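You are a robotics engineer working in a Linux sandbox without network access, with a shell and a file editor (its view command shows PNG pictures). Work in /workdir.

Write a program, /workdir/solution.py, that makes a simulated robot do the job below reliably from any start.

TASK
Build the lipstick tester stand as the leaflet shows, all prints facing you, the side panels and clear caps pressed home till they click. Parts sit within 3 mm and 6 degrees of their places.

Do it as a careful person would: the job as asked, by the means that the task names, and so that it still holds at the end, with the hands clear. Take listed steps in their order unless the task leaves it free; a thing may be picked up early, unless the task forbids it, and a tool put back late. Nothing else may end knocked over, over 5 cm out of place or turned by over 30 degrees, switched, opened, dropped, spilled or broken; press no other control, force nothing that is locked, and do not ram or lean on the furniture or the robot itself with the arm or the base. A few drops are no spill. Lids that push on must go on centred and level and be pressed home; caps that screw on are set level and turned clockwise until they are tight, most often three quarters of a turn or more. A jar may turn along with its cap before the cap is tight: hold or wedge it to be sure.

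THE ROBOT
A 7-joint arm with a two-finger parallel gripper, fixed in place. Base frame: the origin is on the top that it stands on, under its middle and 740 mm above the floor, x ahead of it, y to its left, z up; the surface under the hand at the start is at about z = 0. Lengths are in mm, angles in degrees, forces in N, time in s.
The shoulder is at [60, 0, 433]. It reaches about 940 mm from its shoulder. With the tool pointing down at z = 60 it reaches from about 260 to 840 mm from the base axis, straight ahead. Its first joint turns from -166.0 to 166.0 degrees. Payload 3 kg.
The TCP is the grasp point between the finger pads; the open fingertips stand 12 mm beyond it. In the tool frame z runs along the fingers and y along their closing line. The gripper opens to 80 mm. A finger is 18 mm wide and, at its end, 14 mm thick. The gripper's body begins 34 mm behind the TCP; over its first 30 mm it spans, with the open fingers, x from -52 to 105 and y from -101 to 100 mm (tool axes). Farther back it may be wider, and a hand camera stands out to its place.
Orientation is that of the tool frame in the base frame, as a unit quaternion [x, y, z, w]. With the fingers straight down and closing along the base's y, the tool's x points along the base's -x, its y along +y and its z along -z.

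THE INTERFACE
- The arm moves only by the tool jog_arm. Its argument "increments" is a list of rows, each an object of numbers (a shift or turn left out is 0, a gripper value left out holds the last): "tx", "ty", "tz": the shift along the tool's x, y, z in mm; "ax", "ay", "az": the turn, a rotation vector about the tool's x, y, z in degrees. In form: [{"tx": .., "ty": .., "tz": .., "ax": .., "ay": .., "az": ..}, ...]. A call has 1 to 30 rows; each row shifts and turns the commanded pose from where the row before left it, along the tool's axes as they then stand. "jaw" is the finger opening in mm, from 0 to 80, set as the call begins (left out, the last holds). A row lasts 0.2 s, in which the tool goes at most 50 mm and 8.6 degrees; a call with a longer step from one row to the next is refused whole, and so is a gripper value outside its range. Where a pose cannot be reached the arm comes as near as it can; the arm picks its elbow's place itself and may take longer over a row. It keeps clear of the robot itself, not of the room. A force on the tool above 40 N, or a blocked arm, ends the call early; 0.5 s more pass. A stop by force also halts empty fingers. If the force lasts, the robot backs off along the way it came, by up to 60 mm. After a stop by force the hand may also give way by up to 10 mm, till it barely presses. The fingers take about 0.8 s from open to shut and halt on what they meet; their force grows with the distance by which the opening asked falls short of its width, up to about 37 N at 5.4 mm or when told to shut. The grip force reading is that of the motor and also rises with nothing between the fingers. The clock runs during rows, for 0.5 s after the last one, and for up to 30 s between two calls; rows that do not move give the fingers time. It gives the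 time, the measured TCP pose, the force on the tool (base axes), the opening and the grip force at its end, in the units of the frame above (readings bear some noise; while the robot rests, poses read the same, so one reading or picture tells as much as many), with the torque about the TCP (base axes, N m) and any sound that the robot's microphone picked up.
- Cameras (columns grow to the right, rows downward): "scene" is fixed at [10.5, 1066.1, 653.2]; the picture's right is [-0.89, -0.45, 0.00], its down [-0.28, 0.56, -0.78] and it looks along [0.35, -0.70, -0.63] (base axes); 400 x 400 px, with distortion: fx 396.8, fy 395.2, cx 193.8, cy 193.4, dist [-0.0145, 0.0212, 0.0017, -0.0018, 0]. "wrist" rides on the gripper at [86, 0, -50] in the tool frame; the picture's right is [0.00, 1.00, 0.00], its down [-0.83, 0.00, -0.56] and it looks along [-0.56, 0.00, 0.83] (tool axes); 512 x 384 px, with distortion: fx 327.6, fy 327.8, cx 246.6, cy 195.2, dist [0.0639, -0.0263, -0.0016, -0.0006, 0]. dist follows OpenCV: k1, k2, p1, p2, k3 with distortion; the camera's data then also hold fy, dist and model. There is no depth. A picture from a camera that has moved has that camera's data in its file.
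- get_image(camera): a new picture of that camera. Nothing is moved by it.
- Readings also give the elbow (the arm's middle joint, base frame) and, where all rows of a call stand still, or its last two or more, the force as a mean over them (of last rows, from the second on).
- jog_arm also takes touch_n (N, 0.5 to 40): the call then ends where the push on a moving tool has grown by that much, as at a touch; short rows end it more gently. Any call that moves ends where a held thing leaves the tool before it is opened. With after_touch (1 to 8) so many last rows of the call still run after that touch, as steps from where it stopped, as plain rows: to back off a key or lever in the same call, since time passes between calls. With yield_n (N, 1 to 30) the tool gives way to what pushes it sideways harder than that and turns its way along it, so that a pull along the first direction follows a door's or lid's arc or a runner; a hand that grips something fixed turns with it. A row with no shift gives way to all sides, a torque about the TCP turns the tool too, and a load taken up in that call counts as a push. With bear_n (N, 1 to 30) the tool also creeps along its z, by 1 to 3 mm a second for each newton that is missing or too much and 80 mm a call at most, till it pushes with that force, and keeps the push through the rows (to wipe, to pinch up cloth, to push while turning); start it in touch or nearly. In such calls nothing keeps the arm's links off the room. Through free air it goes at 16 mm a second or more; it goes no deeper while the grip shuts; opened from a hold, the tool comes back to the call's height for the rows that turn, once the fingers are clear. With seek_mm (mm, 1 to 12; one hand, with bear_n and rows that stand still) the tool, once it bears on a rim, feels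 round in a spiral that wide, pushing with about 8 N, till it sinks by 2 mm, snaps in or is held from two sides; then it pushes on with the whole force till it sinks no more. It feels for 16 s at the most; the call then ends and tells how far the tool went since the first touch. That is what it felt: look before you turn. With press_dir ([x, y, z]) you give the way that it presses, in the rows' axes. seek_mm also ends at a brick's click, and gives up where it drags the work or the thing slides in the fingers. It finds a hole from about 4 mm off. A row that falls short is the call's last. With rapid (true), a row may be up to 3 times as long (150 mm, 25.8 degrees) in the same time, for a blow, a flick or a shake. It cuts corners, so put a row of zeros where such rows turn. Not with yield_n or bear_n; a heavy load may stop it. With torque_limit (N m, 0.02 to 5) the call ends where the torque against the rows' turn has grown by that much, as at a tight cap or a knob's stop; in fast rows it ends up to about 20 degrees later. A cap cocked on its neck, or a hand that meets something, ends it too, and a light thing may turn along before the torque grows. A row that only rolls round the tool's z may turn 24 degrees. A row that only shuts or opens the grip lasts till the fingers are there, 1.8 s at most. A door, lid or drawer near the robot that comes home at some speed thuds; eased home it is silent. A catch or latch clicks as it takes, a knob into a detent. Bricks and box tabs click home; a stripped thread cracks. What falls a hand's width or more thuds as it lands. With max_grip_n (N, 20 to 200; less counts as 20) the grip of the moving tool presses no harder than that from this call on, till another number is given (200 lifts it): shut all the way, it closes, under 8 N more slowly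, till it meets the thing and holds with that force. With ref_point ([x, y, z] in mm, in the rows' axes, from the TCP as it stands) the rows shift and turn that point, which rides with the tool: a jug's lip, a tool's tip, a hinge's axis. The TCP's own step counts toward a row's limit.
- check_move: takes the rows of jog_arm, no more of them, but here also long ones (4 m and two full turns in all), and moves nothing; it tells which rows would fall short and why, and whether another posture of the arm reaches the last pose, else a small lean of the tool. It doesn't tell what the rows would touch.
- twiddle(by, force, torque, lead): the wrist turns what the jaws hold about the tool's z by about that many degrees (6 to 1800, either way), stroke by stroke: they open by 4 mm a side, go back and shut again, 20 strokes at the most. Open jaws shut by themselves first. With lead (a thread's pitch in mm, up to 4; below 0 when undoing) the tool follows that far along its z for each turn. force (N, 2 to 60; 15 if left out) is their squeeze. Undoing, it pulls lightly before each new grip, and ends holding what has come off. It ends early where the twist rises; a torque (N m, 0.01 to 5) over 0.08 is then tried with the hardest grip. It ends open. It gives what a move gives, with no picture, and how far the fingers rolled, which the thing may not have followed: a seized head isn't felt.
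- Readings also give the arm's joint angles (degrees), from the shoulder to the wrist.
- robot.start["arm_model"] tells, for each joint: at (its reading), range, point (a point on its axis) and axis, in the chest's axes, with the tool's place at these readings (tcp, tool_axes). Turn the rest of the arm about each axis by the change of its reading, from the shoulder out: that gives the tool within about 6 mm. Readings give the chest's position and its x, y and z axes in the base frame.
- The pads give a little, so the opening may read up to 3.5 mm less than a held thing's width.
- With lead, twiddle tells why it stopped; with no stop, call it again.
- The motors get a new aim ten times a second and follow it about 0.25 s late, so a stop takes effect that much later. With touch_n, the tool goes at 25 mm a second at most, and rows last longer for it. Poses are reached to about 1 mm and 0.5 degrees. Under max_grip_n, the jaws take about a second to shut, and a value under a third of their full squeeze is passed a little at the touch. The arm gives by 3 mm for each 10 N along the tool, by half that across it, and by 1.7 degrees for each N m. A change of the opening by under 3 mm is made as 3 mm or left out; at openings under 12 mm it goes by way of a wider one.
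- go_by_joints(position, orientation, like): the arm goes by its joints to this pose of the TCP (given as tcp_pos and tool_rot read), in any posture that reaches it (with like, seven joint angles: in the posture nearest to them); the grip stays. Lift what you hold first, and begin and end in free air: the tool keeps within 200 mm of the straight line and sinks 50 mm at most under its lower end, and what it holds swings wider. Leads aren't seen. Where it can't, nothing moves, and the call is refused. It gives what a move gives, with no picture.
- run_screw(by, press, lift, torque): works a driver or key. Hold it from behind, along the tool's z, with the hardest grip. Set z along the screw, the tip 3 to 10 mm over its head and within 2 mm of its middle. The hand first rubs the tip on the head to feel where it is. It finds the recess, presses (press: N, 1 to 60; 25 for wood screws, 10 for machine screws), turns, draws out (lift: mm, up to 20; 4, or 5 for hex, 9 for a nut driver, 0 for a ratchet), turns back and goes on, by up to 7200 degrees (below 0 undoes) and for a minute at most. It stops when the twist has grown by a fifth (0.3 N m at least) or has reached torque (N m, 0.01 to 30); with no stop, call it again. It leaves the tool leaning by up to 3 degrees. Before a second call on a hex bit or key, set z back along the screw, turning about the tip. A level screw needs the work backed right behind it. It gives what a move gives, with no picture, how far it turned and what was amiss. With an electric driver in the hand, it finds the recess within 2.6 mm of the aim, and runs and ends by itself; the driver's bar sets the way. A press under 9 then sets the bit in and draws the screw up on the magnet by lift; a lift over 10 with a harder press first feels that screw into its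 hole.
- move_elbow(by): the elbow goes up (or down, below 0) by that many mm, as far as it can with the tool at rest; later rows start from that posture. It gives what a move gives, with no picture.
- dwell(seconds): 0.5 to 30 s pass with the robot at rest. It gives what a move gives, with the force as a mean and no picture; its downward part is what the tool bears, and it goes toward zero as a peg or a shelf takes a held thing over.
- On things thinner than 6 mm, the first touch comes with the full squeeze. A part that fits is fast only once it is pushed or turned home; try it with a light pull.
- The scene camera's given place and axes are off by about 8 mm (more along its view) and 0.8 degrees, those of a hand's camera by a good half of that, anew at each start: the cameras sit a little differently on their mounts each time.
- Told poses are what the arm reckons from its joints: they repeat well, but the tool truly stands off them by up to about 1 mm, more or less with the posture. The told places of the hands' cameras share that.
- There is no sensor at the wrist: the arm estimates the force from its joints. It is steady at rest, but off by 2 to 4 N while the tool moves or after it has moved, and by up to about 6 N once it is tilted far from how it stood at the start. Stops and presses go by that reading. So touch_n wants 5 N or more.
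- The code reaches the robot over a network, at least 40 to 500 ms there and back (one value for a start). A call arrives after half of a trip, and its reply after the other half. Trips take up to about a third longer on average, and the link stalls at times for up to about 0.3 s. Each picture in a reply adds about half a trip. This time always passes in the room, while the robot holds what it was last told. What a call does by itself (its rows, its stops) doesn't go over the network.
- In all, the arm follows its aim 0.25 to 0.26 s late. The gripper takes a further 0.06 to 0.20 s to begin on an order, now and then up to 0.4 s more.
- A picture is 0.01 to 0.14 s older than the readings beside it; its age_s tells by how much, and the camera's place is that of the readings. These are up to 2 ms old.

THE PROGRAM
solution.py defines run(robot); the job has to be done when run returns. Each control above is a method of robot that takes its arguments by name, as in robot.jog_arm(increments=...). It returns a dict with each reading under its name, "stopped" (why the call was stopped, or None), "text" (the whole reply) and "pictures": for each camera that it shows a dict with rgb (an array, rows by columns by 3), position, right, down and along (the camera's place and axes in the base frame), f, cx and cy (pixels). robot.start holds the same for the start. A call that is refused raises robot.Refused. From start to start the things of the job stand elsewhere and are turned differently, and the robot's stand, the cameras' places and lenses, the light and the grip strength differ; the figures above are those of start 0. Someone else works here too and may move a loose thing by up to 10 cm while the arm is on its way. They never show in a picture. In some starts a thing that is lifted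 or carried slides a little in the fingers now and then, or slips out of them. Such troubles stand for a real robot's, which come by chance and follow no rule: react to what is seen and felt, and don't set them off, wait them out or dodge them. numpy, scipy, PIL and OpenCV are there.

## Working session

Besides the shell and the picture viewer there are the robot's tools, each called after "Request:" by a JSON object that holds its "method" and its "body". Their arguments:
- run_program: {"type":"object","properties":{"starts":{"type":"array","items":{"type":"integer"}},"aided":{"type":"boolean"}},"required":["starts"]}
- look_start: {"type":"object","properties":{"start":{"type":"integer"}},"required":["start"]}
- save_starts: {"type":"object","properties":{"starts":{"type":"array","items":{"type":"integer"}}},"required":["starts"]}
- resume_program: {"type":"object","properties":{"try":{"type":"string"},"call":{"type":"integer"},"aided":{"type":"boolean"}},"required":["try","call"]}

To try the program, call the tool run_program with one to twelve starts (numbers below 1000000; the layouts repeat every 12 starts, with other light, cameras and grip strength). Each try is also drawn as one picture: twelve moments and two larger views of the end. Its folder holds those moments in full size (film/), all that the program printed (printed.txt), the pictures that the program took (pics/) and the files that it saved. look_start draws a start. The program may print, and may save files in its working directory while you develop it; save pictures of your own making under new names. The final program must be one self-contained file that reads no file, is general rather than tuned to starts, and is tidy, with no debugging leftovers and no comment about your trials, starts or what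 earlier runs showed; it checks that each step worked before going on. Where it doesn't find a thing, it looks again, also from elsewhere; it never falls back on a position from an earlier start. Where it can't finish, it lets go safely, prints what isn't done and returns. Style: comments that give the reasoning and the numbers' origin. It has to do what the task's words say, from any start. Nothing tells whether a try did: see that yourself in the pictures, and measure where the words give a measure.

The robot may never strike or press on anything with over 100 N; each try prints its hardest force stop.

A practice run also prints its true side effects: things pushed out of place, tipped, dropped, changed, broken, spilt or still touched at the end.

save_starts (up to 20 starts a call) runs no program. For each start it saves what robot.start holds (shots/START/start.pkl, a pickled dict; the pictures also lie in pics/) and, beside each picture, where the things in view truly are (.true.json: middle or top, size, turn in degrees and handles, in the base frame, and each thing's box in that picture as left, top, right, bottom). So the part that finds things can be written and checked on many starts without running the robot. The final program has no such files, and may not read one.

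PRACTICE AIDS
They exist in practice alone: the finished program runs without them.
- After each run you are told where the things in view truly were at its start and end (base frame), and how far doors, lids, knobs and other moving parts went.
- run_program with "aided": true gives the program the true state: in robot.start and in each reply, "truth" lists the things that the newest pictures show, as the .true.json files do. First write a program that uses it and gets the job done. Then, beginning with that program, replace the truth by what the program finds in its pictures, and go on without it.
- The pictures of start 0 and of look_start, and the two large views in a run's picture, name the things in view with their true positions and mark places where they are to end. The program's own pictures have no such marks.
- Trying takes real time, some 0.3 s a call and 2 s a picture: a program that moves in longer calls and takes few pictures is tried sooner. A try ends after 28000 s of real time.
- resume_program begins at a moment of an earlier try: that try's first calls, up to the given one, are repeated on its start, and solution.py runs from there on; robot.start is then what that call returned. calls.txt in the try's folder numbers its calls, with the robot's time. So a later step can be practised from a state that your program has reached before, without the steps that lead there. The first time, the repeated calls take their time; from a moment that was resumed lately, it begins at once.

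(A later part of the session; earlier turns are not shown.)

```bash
class Job:
    def __init__(self, robot):
        self.arm = Arm(robot)
        self.scout = Scout(self.arm)
        self.planner = Planner(self.arm, self.scout)
        self.last_seen = {}  # for each kind, where to look first for a lost one
        self.origin = None  # where the held thing was taken from

    def loose(self, kind=None):
        return [t for t in self.arm.things if t.kind in KIT and t.kind != 'tray' and not t.seat
                and kind in (None, t.kind)]

    def fitted(self, seat):
        return next((t for t in self.arm.things if t.seat is seat), None)

    def pose_of(self, seat):
        return self.scout.plinth.pose @ seat.pose

    def hosts(self, seat):
        """The lipstick that a cap goes over, which is no obstacle to the fingers round the cap."""
        return [t for t in self.arm.things if seat.kind == 'cap' and t.seat and t.kind in SHADES
                and norm(t.seat.pose[:2, 3] - seat.pose[:2, 3]) < 1]

    # ---- single moves

    def pick(self, thing, grasp, stance, views):
        """Go near, measure the thing once more, and take it."""
        arm, before = self.arm, thing.pose
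        arm.jaws(stance.opening)
        arm.travel(stance.start, stance.q)
        view = self.scout.snap()
        if self.scout.refine(thing, [view]) < FOUND or norm(thing.middle() - Thing(thing.kind, before).middle()) > 7:
            thing.pose = before
            raise Lost(thing)
        if thing.askew or thing.kind == 'card':  # one view can't tell a lean
            self.scout.refine(thing, views + [view])
        correction = thing.pose @ inv(before)
        goal = correction @ stance.pose
        arm.line(goal @ shift(z=-45))
        arm.jog(goal, step=5, touch_n=9)
        if not arm.is_at(goal, 2.5):
            arm.line(arm.pose @ shift(z=-45))
            raise Trouble('the fingers met something')
        arm.jaws(0, max_grip_n=20 if thing.kind == 'cap' else 200)
        if not grasp.width - 3.5 < arm.width < grasp.width + 1.5 or arm.width < 1:
            arm.jaws(stance.opening)
            arm.line(goal @ shift(z=-45))
            raise Lost(thing)
        arm.held, arm.hold, arm.grip, self.origin = thing, inv(grasp.pose), arm.width, goal @ inv(grasp.pose)
        arm.line(raised(goal, 20), step=15)

    def gauge(self, view):
        """See if the load has slid in the fingers, as it does downwards. Gives how far."""
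        arm, thing = self.arm, self.arm.held
        expected, trials = arm.pose @ arm.hold, []
        for slide in (0, 5, 11, 18, 26):
            thing.pose = raised(expected, -slide)
            share = fit(thing, [view], arm.obstacles(), [3, 0, 3, 0, 3, 0], arm.pose[:3, :3])
            trials.append((share * (0.85 if slide else 1), thing.pose))
        share, thing.pose = max(trials, key=lambda trial: trial[0])
        ends = np.array([0 * Z, thing.solids[0].half * (X + Y) * (not thing.round) + thing.height * Z])
        slid = norm(apply(thing.pose, ends) - apply(expected, ends)).min()
        lean = angle(thing.pose[:3, 2], expected[:3, 2])
        if share < 0.25 or (slid < 2.5 and lean < 4):  # less than one view can tell
            return False
        arm.hold = inv(arm.pose) @ thing.pose
        return True

    def hover(self, target, rise, but=()):
        """Carry the load to above its target. Gives the stance, and a picture from there."""
        arm = self.arm
        for _ in range(3):
            grasp = Grasp(inv(arm.hold), arm.grip, 0)
            stance = self.planner.stances(arm.held, [target], [grasp], rise, but)[0][0]
            if stance.pose is None:
                raise Trouble('there is no room to set it down')
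            arm.travel(stance.start, stance.q)
            view = self.scout.snap()
            if not self.gauge(view):
                return stance, view
        raise Trouble('it keeps sliding in the fingers')

    def bear(self, force, **options):
        self.arm.jog(self.arm.aim, bear_n=force, press_dir=(-self.arm.pose[2, :3]).tolist(), **options)

    def feel_in(self, goal, depth):
        """Lower the load till it touches, then ease it in: first by a push,
        which the chamfers guide, then by a spiral. Gives how high it stays."""
        arm = self.arm
        arm.jog(raised(goal, -3), step=2.5, touch_n=5)
        for options in (dict(still=8), dict(still=2, seek_mm=3)):
            if 2.5 < (arm.pose - goal)[2, 3] < depth + 3:
                self.bear(12, **options)
        return (arm.pose - goal)[2, 3]

    def let_go(self, pose, opening, rise):
        arm = self.arm
        thing, arm.held = arm.held, None
        thing.pose = pose
        arm.jaws(opening)
        arm.line(raised(arm.pose, rise))

    def set_down(self, rest):
        stance, _ = self.hover(rest, 35)
        self.feel_in(stance.pose, 22 if self.arm.held.kind in ('panel', 'card') else -3)  # those go into the rack
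        self.arm.held.margin = 1.0
        self.let_go(rest, stance.opening, 35)

    def stand_is_there(self, view):
        """False if the picture shows the stand's place, but not its edges there."""
        found = []
        for thing in self.arm.things:
            if thing is self.scout.plinth or (thing.seat and thing.kind != 'cap'):
                points, *edges = outline(thing, view, self.arm.things)
                if len(points):
                    offsets, trust = find_edges(view, *edges, 4)
                    depths = norm(apply(thing.pose, points) - view.eye())
                    found += list(trust * (np.abs(offsets) * depths / view.focal[0] < 2))
        return len(found) < 60 or np.mean(found) > 0.15

    def insert(self, seat):
        """Put the load into its seat, measuring the stand anew after a miss."""
        arm, thing = self.arm, self.arm.held
        for attempt in range(3):
            stance, view = self.hover(self.pose_of(seat), seat.rise, self.hosts(seat))
            if attempt or self.stand_is_there(view):
                arm.clicked = False
                gap = self.feel_in(stance.pose, seat.depth)
                # A load that is well inside at two tries, but not home, has slid a little in the fingers.
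                if gap < (seat.depth / 2 if attempt else 3 + 1.5 * (seat.kind == 'cap')):
                    for force in (25, 33):
                        if seat.kind == 'panel' and not (arm.clicked and force > 25):
                            self.bear(force, still=8)
                    thing.seat, thing.home = seat, arm.clicked or seat.kind not in ('panel', 'cap')
                    self.let_go(self.pose_of(seat), stance.opening, seat.rise)
                    return
                arm.line(stance.start, step=10)
            thing.pose = arm.pose @ arm.hold
            self.gauge(self.scout.check_stand())
        raise Trouble('it does not go in')

    def press(self, thing):
        """Press a part home with the shut fingertips, till it clicks."""
        arm = self.arm
        top = apply(thing.pose, [0, 12, 62] if thing.kind == 'panel' else [0, 0, thing.height])
        tools = np.array([shift(*top + tip_depth(lean) * Z) @ hand_down(yaw, lean)
                          for lean in (0, 10, -10) for yaw in range(0, 360, 15)])
        q, cost = arm.kin.postures(raised(tools, 20))
        room = arm.hand_room(tools, 0, [thing, *self.hosts(thing.seat)])
        cost += np.where(room > 2, -room / 10, np.inf) + 3 * (tools[:, 2, 2] > -0.999) + np.abs(q - arm.q).max(1) / 90
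        k = np.argmin(cost)
        if not np.isfinite(cost[k]):
            raise Trouble('there is no room to press')
        arm.travel(raised(tools[k], 35))
        arm.jaws(0, max_grip_n=20)
        arm.clicked = False
        arm.jog(raised(tools[k], -3), step=2.5, touch_n=5)
        gap = (arm.pose - tools[k])[2, 3]
        for force in (22, 32):  # caps click at 14 to 18 N
            if not arm.clicked and arm.reply['stopped'] is not None and gap < 22 or force > 22 and not arm.clicked:
                self.bear(force, still=8)
        gap = (arm.pose - tools[k])[2, 3]
        arm.line(raised(tools[k], 35))
        thing.home = arm.clicked
        if not arm.clicked and abs(gap) > 3:
            raise Lost(thing)

    def verify(self, thing):
        """See that a part sits in its seat."""
        views = []
        for _ in range(2):
            views.append(self.scout.check_stand(thing))
            seen = Thing(thing.kind, thing.pose)
            share = fit(seen, views[-1:], self.arm.obstacles([thing]), *self.scout.leeway(seen))
            if share > FOUND and norm(seen.middle() - thing.middle()) < (6 if thing.kind == 'card' else 3):
                return
        raise Lost(thing)

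    # ---- whole parts

    def move_aside(self, thing):
        """Move a round part to a free place in front of the stand."""
        seat = next(s for step in STEPS for s in step if s.kind == thing.kind and not self.fitted(s))
        views = self.scout.inspect(thing)
        grasp, stance, rest = self.planner.plan(thing, self.pose_of(seat), seat.rise, self.hosts(seat), -np.inf)
        self.pick(thing, grasp, stance, views)
        self.set_down(rest)

    def clear_back(self):
        """Move forward now the parts that the stand will later bar the hand from."""
        arm = self.arm
        for thing in [t for t in self.loose() if t.round]:
            rank = next(i for i, step in enumerate(STEPS) if any(s.kind == thing.kind for s in step))
            earlier = [s for step in STEPS[:rank + 1] for s in step]
            gone = [t for t in self.loose() if any(s.kind == t.kind for s in earlier)]
            built = [Thing(s.kind, self.pose_of(s), 2) for s in earlier if s.kind != thing.kind or s.kind == 'cap']
            if min(t.distance(thing.middle()) for t in built) > 170:
                continue
            free = self.planner.ease(thing, gone)
            arm.things += built
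            barred = self.planner.ease(thing, gone)
            del arm.things[-len(built):]
            if barred > max(free + 4, 14):
                self.attempt(self.move_aside, thing)

    def make_room(self, thing):
        """Move a neighbour that keeps the hand from a part."""
        near = [t for t in self.loose() if t.round and t is not thing and thing.distance(t.middle()) < 140]
        near.sort(key=lambda t: (self.planner.ease(thing, [t]), thing.distance(t.middle())))
        return any(self.attempt(self.move_aside, other) for other in near[:3])

    def mount(self, seat):
        """Bring one part to its seat, if need be by way of the table, and make it fast."""
        thing = self.fitted(seat)
        if not thing:
            thing = min(self.loose(seat.kind), key=lambda t: (t.mishaps, norm(t.middle())), default=None)
            thing = thing or self.scout.find_again(seat.kind, self.last_seen.pop(seat.kind, []))
            thing.mishaps += 1
            for limit in (9, 25, np.inf):
                views = self.scout.inspect(thing)
                target = self.pose_of(seat)
                try:
                    grasp, stance, rest = self.planner.plan(thing, target, seat.rise, self.hosts(seat), limit)
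                except NoWay:
                    if thing.mishaps > 1:
                        self.make_room(thing)
                    raise
                self.pick(thing, grasp, stance, views)
                if rest is target:
                    break
                self.set_down(rest)
            self.insert(seat)
        if not thing.home:
            self.press(thing)
        if seat.kind != 'cap' or not thing.home:
            self.verify(thing)

    def attempt(self, action, *arguments):
        """Do something; if it goes wrong, get the hand free and note what is lost. Gives if it worked."""
        arm = self.arm
        try:
            action(*arguments)
            return True
        except Lost as lost:
            print(f'{lost.thing.kind}: not where it should be')
            arm.things.remove(lost.thing)
            self.last_seen[lost.thing.kind] = lost.places
        except (Trouble, arm.robot.Refused) as trouble:
            print(f'{action.__name__}: {trouble}')
            if arm.held and action != self.set_down and not self.attempt(self.set_down, self.origin) and arm.held:
                self.attempt(self.give_up_load)
        return False

    def give_up_load(self):
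        """Lower the load on to whatever is under it, and open."""
        arm, thing = self.arm, self.arm.held
        arm.jog(raised(arm.pose, 15 - arm.pose[2, 3]), step=5, touch_n=6)
        self.let_go(arm.pose @ arm.hold, arm.grip + 12, 40)
        raise Lost(thing)

    def build(self):
        """Gives the seats that stay empty."""
        self.scout.survey()
        self.clear_back()
        for step in STEPS:
            todo = list(step)
            for _ in range(6):
                todo = [seat for seat in todo if not self.attempt(self.mount, seat)]
            if todo:
                break
        return [seat for step in STEPS for seat in step if not (self.fitted(seat) and self.fitted(seat).home)]


def run(robot):
    job = Job(robot)
    try:
        left = job.build()
        print('Not done: ' + ', '.join(seat.kind for seat in left) if left else 'The stand is built.')
    except (Trouble, robot.Refused) as trouble:
        print(f'Not done: the whole stand, as {trouble}')
    job.attempt(job.scout.check_stand)
E
python - <<'E'
s=open('/workdir/src/a_shapes.py').read()
s=s.replace("""        self.sure = False""","""        self.home = False  # if it has clicked there, where it has to
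        self.sure = False""")
open('/workdir/src/a_shapes.py','w').write(s)
s=open('/workdir/src/b_arm.py').read()
s=s.replace('''

class Arm:''','''

class NoWay(Trouble):
    """There is no room for a move, which therefore was not begun."""


class Lost(Trouble):
    """A thing is not where it should be; `places` are where to look for it."""

    def __init__(self, thing, *places):
        super().__init__(f'the {thing.kind} is gone')
        self.thing, self.places = thing, places or [thing.middle()]


class Arm:''')
s=s.replace("raise Trouble('there is no free way')","raise NoWay('there is no free way')").replace("raise Trouble('a pose is out of reach')","raise NoWay('a pose is out of reach')")
s=s.replace("""        self.random = np.random.default_rng(0)
""","""        self.grip = 0.0  # the opening with which it was taken
        self.random = np.random.default_rng(0)
""")
s=s.replace("""        self.reply = reply
""","""        \"\"\"Note a reply's readings, and raise the alarm if the fingers have shut on nothing.\"\"\"
        self.reply = reply
""")
s=s.replace("""in ('snap', 'click'))
""","""in ('snap', 'click'))
        if self.held and (self.width < 0.4 * self.grip or 'left the tool' in str(reply['stopped'])):
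            thing, self.held, self.aim = self.held, None, self.pose
            raise Lost(thing, self.pose[:3, 3])
""")
open('/workdir/src/b_arm.py','w').write(s)
s=open('/workdir/src/c_plan.py').read()
s=s.replace('''    def __init__(self, arm):
        self.arm = arm
''','''    def __init__(self, arm, scout):
        self.arm, self.scout = arm, scout
''')
i=s.index('    def spots(')
s=s[:i]+'''    def ease(self, thing, but):
        """The cost of the best way to pick a thing up, were the things `but` gone."""
        grasps = grasps_for(thing)
        return min(g.cost + s.cost for g, s in zip(grasps, self.stances(thing, [thing.pose], grasps, but=but)[0]))

    def spots(self, thing):
        """Free places on the table in front of the stand, the roomiest first."""
        grid = apply(self.scout.plinth.pose, [(x, y, 12) for x in range(-260, 181, 40) for y in range(-390, -119, 30)])
        reach = norm(grid[:, :2] - self.arm.kin.shoulder[:2])
        grid = grid[(reach > 330) & (reach < 640) & (self.scout.inland(grid) > 90)]  # it might roll
        room = room_around(grid[:, None], self.arm.obstacles([thing]), 130.0)
        chosen = []
        for k in np.argsort(-room):
            if room[k] > 22 + thing.height / 2 and all(norm(grid[k] - c) > 70 for c in chosen):
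                chosen.append(grid[k])
        return chosen[:5]

    def plan(self, thing, seat, rise, but, limit):
        """The grasp, the stance to pick in, and where to set the thing down: its
        seat or, if that costs over `limit`, a place from where it is better to take."""
        grasps = grasps_for(thing)
        own = np.array([g.cost for g in grasps])
        picks = self.stances(thing, [thing.pose], grasps)[0]
        taking = own + [s.cost for s in picks]
        seating = np.array([s.cost for s in self.stances(thing, [seat], grasps, rise, but)[0]])
        j = np.argmin(taking + seating)
        cost, choice = taking[j] + seating[j] if limit > 0 else np.inf, (grasps[j], picks[j], seat)
        if cost > limit and thing.round:
            spots = self.spots(thing)
            rests = [shift(*spot[:2]) for spot in spots]
            rests += [lying(spot, yaw, thing) for spot in spots for yaw in range(0, 360, 30)]
            if rests and np.isfinite(taking).any() and np.isfinite(seating).any():
                now, then = (np.nonzero(np.isfinite(c))[0] for c in (taking, seating))
                resting = self.stances(thing, rests, [grasps[k] for k in now], 35)
                again = self.stances(thing, rests, [grasps[k] for k in then])
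                for rest, down, up in zip(rests, resting, again):
                    first = taking[now] + [s.cost for s in down]
                    second = own[then] + seating[then] + [s.cost for s in up]
                    total = 0.5 * first.min() + second.min() + 3
                    if total < cost:
                        j = now[first.argmin()]
                        cost, choice = total, (grasps[j], picks[j], rest)
        if not np.isfinite(cost):
            raise NoWay(f'no grasp of the {thing.kind} has room')
        return choice
'''
open('/workdir/src/c_plan.py','w').write(s)
E
sh build.sh; python - <<'E'
from data import *
c=Cam(13); print(c.in_tool.round(2)); print((inv(hand_down(0,34.3)@turn('z',90))@hand_down(0,0)@c.in_tool).round(2))
E
```

```text
[[  0.    -0.83  -0.56  86.25]
 [  1.     0.     0.     0.1 ]
 [  0.    -0.56   0.83 -50.93]
 [  0.     0.     0.     1.  ]]
[[  1.     0.     0.     0.1 ]
 [ -0.     1.    -0.   -42.55]
 [ -0.     0.     1.   -90.68]
 [  0.     0.     0.     1.  ]]
```

```bash
cd /workdir && ls && cat build.sh && wc -l src/* && cat src/a_shapes.py
```

```text
__pycache__
build.sh
cal0.npy
cal0.py
calall.py
calib.pkl
caps.pkl
collect.py
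core.py
crops.py
data.py
dev.py
ex.py
geo.py
gmm.py
kin.py
lg.py
lib0.py
m1.py
pics
runs
sheet.py
shots
show.py
solution.py
src
st2.py
start0
stats.pkl
stats.py
t1.py
t10.py
t11.py
t12.py
t13.py
t14.py
t2.py
t3.py
t4.py
t5.py
t6.py
t7.py
t8.pkl
t8.py
t9.py
tab.py
v
cd /workdir; cat src/*.py > core.py
  287 src/a_shapes.py
  297 src/b_arm.py
  161 src/c_plan.py
  333 src/d_eyes.py
  302 src/e_scout.py
  303 src/f_job.py
 1683 total
"""Build the lipstick tester stand as its leaflet shows.

The hand camera is first calibrated on the plinth. Every part is then found by
its colours, measured by fitting its outline, picked with a grasp that also
suits its place, measured again in the fingers, felt into its seat and checked.
A part that was moved or dropped is simply looked for again.

Units are mm, degrees and N. A pose is a 4 x 4 matrix in the base frame. Each
part's own frame has its origin under its middle, z up and its print facing -y.
"""
import heapq
from collections import namedtuple
from functools import cached_property

import cv2
import numpy as np
from scipy.ndimage import gaussian_filter1d
from scipy.spatial.transform import Rotation


# ------------------------------------------------------------------ geometry

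X, Y, Z = np.eye(3)


def shift(x=0.0, y=0.0, z=0.0):
    T = np.eye(4)
    T[:3, 3] = x, y, z
    return T


def turn(axis, degrees):
    return rigid(Rotation.from_euler(axis, degrees, degrees=True).as_matrix())


def rigid(R, p=(0, 0, 0)):
    T = shift(*p)
    T[:3, :3] = R
    return T


def twist(v):
    """The pose for a shift v[:3] and a rotation vector v[3:]."""
    return rigid(cv2.Rodrigues(np.radians(v[3:6]))[0], v[:3])


def twists(v):
    """The same for a stack of them."""
    T = np.tile(np.eye(4), (len(v), 1, 1))
    T[:, :3, :3], T[:, :3, 3] = Rotation.from_rotvec(v[:, 3:], degrees=True).as_matrix(), v[:, :3]
    return T


def untwist(T):
    return np.r_[T[:3, 3], Rotation.from_matrix(T[:3, :3]).as_rotvec(degrees=True)]


def inv(T):
    return np.linalg.inv(T)


def apply(T, points):
    """Points moved by one pose, or by each of a stack of poses."""
    moved = np.asarray(points) @ np.swapaxes(T[..., :3, :3], -1, -2)
    return moved + (T[:3, 3] if T.ndim == 2 else T[:, None, :3, 3])


def norm(v):
    return np.sqrt(np.sum(np.square(v), axis=-1))


def unit(v):
    return v / np.maximum(norm(v), 1e-9)[..., None]


def heading(v):
    return np.degrees(np.arctan2(v[1], v[0]))


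def angle(a, b):
    return np.degrees(np.arccos(np.clip(unit(a) @ unit(b), -1, 1)))


def raised(T, height):
    return shift(z=height) @ T


def hand_down(yaw, lean=0.0):
    """Tool axes, fingers down, the camera looking towards `yaw`. A positive
    lean swings the fingertips that way too, and so lowers the camera."""
    return turn('z', yaw) @ turn('y', 180 - lean)


# -------------------------------------------------------------------- shapes

def spread(half, step):
    """A column of values across -1..1: the middles of pieces of 2 * half at most `step` long."""
    count = int(np.ceil(2 * half / step))
    return (2 * np.arange(count)[:, None] + 1) / count - 1


class Solid(namedtuple('Solid', 'round centre half colour')):
    """A box, or a cylinder along z."""

    def distance(self, points):
        d = np.abs(points - self.centre.astype(points.dtype))
        x, y, z = (d[..., i] for i in range(3))
        z = z - self.half[2]
        if self.round:
            x = y = np.hypot(x, y) - self.half[0]
            outside = np.hypot(np.maximum(x, 0), np.maximum(z, 0))
        else:
            x, y = x - self.half[0], y - self.half[1]
            outside = np.sqrt(sum(np.maximum(c, 0) ** 2 for c in (x, y, z)))
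        return outside + np.minimum(np.maximum(np.maximum(x, y), z), 0)

    def skin(self, step):
        """Points about `step` apart on the surface, edges included."""
        x, y, z = (np.linspace(-1, 1, int(np.ceil(2 * h / step)) + 1) for h in self.half)
        if self.round:
            a = np.linspace(0, 2 * np.pi, max(8, int(6.3 * self.half[0] / step)), endpoint=False)
            grid = np.array([(np.cos(t), np.sin(t), h) for t in a for h in z] + [(0, 0, -1), (0, 0, 1)])
        else:
            grid = np.stack(np.meshgrid(x, y, z), -1).reshape(-1, 3)
            grid = grid[np.abs(grid).max(1) == 1]
        return self.centre + grid * self.half

    def patches(self, step):
        """The surface cut into patches: their middles, and their normals scaled by their areas."""
        cuts = [spread(h, step) for h in self.half]
        if self.round:
            radius, a = self.half[0], np.pi * spread(np.pi * self.half[0], min(step, 0.8 * self.half[0]))
            ring = np.cos(a) * X + np.sin(a) * Y
            side = np.vstack([ring + z * Z for z in cuts[2]])
            faces = [(side, side * (X + Y), 4 * np.pi * radius * self.half[2])]
            faces += [(np.vstack([0.7 * ring[::2], 0 * Z]) + end * Z, end * Z, np.pi * radius ** 2) for end in (-1, 1)]
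        else:
            faces = [(np.array([i * u + j * v + end * w for i in cuts[k - 2] for j in cuts[k - 1]]), end * w,
                      4 * (self.half @ u) * (self.half @ v))
                     for k, (u, v, w) in enumerate(((Y, Z, X), (Z, X, Y), (X, Y, Z))) for end in (-1, 1)]
        return (self.centre + np.vstack([p for p, _, _ in faces]) * self.half,
                np.vstack([np.broadcast_to(n, p.shape) * area / len(p) for p, n, area in faces]))

    def edges(self, eye, step):
        """Points on the edges, and on a cylinder's flanks as seen from `eye`, with their tangents."""
        if self.round:
            a = np.pi * spread(np.pi * self.half[0], step)
            lines = [(np.cos(a) * X + np.sin(a) * Y + end * Z, np.cos(a) * Y - np.sin(a) * X) for end in (-1, 1)]
            eye = (eye - self.centre)[:2]
            wide = np.arccos(min(self.half[0] / norm(eye), 1))
            lines += [(np.cos(a) * X + np.sin(a) * Y + spread(self.half[2], step) * Z, Z)
                      for a in np.radians(heading(eye)) + [-wide, wide]]
        else:
            lines = [(spread(self.half @ u, step) * u + i * v + j * w, u)
                     for u, v, w in ((X, Y, Z), (Y, Z, X), (Z, X, Y)) for i in (-1, 1) for j in (-1, 1)]
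        return (self.centre + np.vstack([p for p, _ in lines]) * self.half,
                np.vstack([np.broadcast_to(t, p.shape) for p, t in lines]))

    def span(self, eye, rays):
        """Where the lines eye + t * ray enter and leave; enter > leave for a miss."""
        eye = eye - self.centre
        safe = np.where(np.abs(rays) < 1e-9, 1e-9, rays)
        a, b = (-self.half - eye) / safe, (self.half - eye) / safe
        enter, leave = np.minimum(a, b), np.maximum(a, b)
        if not self.round:
            return enter.max(-1), leave.min(-1)
        flat = np.sum(safe[..., :2] ** 2, -1)
        middle = -(safe[..., :2] @ eye[:2]) / flat
        square = middle ** 2 - (eye[:2] @ eye[:2] - self.half[0] ** 2) / flat
        reach = np.where(square > 0, np.sqrt(np.abs(square)), -1e9)
        return np.maximum(enter[..., 2], middle - reach), np.minimum(leave[..., 2], middle + reach)


def box(x, y, z, colour=''):
    """Each of x, y and z is a range, or a width about zero."""
    spans = np.array([s if np.ndim(s) else (-s / 2, s / 2) for s in (x, y, z)], float)
    return Solid(False, spans.mean(1), np.diff(spans)[:, 0] / 2, colour)


def rod(diameter, z, colour='', x=0.0, y=0.0):
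    across = np.array([-diameter, diameter]) / 2
    return box(x + across, y + across, z, colour)._replace(round=True)


# The kit, measured on rectified close-ups from the calibrated hand camera.
SHADES = ('violet', 'cocoa', 'sand', 'ruby', 'coral', 'peony')
SHAPES = {
    'plinth': [box(286.6, 143.6, (0, 20), 'black')],
    'panel': [box(6, 100, (0, 26), 'maroon'), box(6, (0, 50), (0, 62), 'maroon'),
              box(6, (-36, -20), (0, 48), 'maroon'), box(6, (20, 36), (0, 84), 'maroon')],
    'white': [box(216, 34, (0, 18))],
    'grey': [box(216, 34, (0, 18))],
    'cap': [rod(20.7, (0, 43.8), 'clear')],
    'pot': [rod(40, (0.3, 44), 'teal'), rod(41, (44, 54), 'white')],
    'card': [box(170, 3, (0, 200), 'white')],
    'tray': [box(197, 147, (0, 18))],
    'rack': [box(188, (-68, 130), (0, 26))],
    'leaflet': [box(423, (0, 4), (0, 303), 'white')],
    'easel': [box(423, (70, 230), (0, 130))],
    'mount': [box((-190, 146), (-131, 213), (60, 100)), rod(270, (0, 60))],
    'column': [rod(165, (100, 500))],
    'pole': [rod(80, (100, 1200))],
    # Keep-outs: the shop's goods beside the kit's patch, and all that is not yet surveyed.
    'goods': [box((0, 400), 900, (0, 140))],
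    'sign': [box((0, 400), (0, 400), (0, 320))],
    'unseen': [box(4000, 4000, (-50, 0))],
}
SHAPES.update({shade: [rod(20.6, (0, 36), shade), rod(15.9, (36, 56), 'gold'), rod(12, (56, 72), shade)]
               for shade in SHADES})
# Prints and holes, as skins that only the camera cares about. A bar's sides
# mirror the table, so that its top alone shows its colour.
MARKS = {
    'card': [box(170, (-1.6, -1.5), (0, 145), 'pink'), box(170, (-1.6, -1.5), (145, 200))],
    'tray': [rod(22.5, (18, 18.1), 'hole', 51.5 * (i - 1.5), 51.5 * (j - 1)) for i in range(4) for j in range(3)],
}
MARKS.update({bar: [box(216, 34, (18, 18.1), bar)] + [rod(22.4, (18.1, 18.2), 'hole', x) for x in (-54, 0, 54)]
              for bar in ('white', 'grey')})
MARKS.update({shade: [rod(12.2, (65, 76), 'any')] for shade in SHADES})  # the tip is cut aslant


class Thing:
    def __init__(self, kind, pose, margin=0.0):
        self.kind, self.pose = kind, pose
        self.solids = SHAPES[kind]
        self.looks = self.solids + MARKS.get(kind, [])
        self.coloured = [s for s in self.looks if s.colour not in ('', 'any')]
        self.margin = margin  # how much more room it needs, being less well known
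        self.seat = None  # its place on the stand, once it is there
        self.home = False  # if it has clicked there, where it has to
        self.sure = False  # if it is known which way round it is
        self.askew = False  # if it leans on something
        self.mishaps = 0
        self.round = self.solids[0].round
        self.height = max(s.centre[2] + s.half[2] for s in self.solids)

    def skin(self, step=10):
        return np.vstack([s.skin(step) for s in self.solids])

    def middle(self):
        return apply(self.pose, [0, 0, self.height / 2])

    def upright(self):
        return self.pose[2, 2] > 0.9

    def hit(self, eye, rays):
        """For each ray, how far it goes to the thing, and the solid that it meets."""
        back = inv(self.pose)
        spans = np.array([s.span(apply(back, eye), rays @ back[:3, :3].T) for s in self.looks])
        depth = np.where((spans[:, 0] < spans[:, 1]) & (spans[:, 0] > 0), spans[:, 0], np.inf)
        return depth.min(0), depth.argmin(0)

    def distance(self, points):
        local = apply(inv(self.pose).astype(points.dtype), points)
        return np.min([s.distance(local) for s in self.solids], axis=0) - self.margin


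# The hand in the tool frame, from the given figures and pictures of its sides:
# palm, body, the block opposite the camera, the camera and its stalk.
HAND = np.vstack([
    box(38, 196, (-40, -34)).skin(9), box(46, 206, (-60, -44)).skin(14),
    box(60, 206, (-115, -75)).skin(25), box((-54, -30), 34, (-82, -45)).skin(9),
    apply(shift(94, 0, -66) @ turn('y', -34), box(26, 30, 26).skin(9)),
    apply(shift(55, 0, -85) @ turn('y', -25), box(60, 10, 10).skin(10)),
    box(88, (-92, 60), (-165, -115)).skin(28)])
FINGER = np.vstack([box(18, (0, 14), (-8, 12)).skin(5), box(20, (6, 22), (-18, -14)).skin(7),
                    box(21, (12, 27), (-34, -23)).skin(7)])


def fingers(opening):
    one = FINGER + [0, opening / 2, 0]
    return np.vstack([one, one * [1, -1, 1]])


def room_around(points, things, enough=30.0):
    """For each of a stack of point sets, its least distance to the things."""
    points = points.astype(np.float32)
    room = np.full(len(points), enough)
    for thing in things:
        corners = apply(thing.pose, thing.skin(1e3))
        pad = enough + thing.margin + 0.1 * thing.solids[0].half[0] * thing.round
        low, high = corners.min(0) - pad, corners.max(0) + pad
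        near = points[..., 2] < high[2]
        for i in range(2):
            near &= (points[..., i] > low[i]) & (points[..., i] < high[i])
        if near.any():
            np.minimum.at(room, np.nonzero(near)[0], thing.distance(points[near]))
    return room
```

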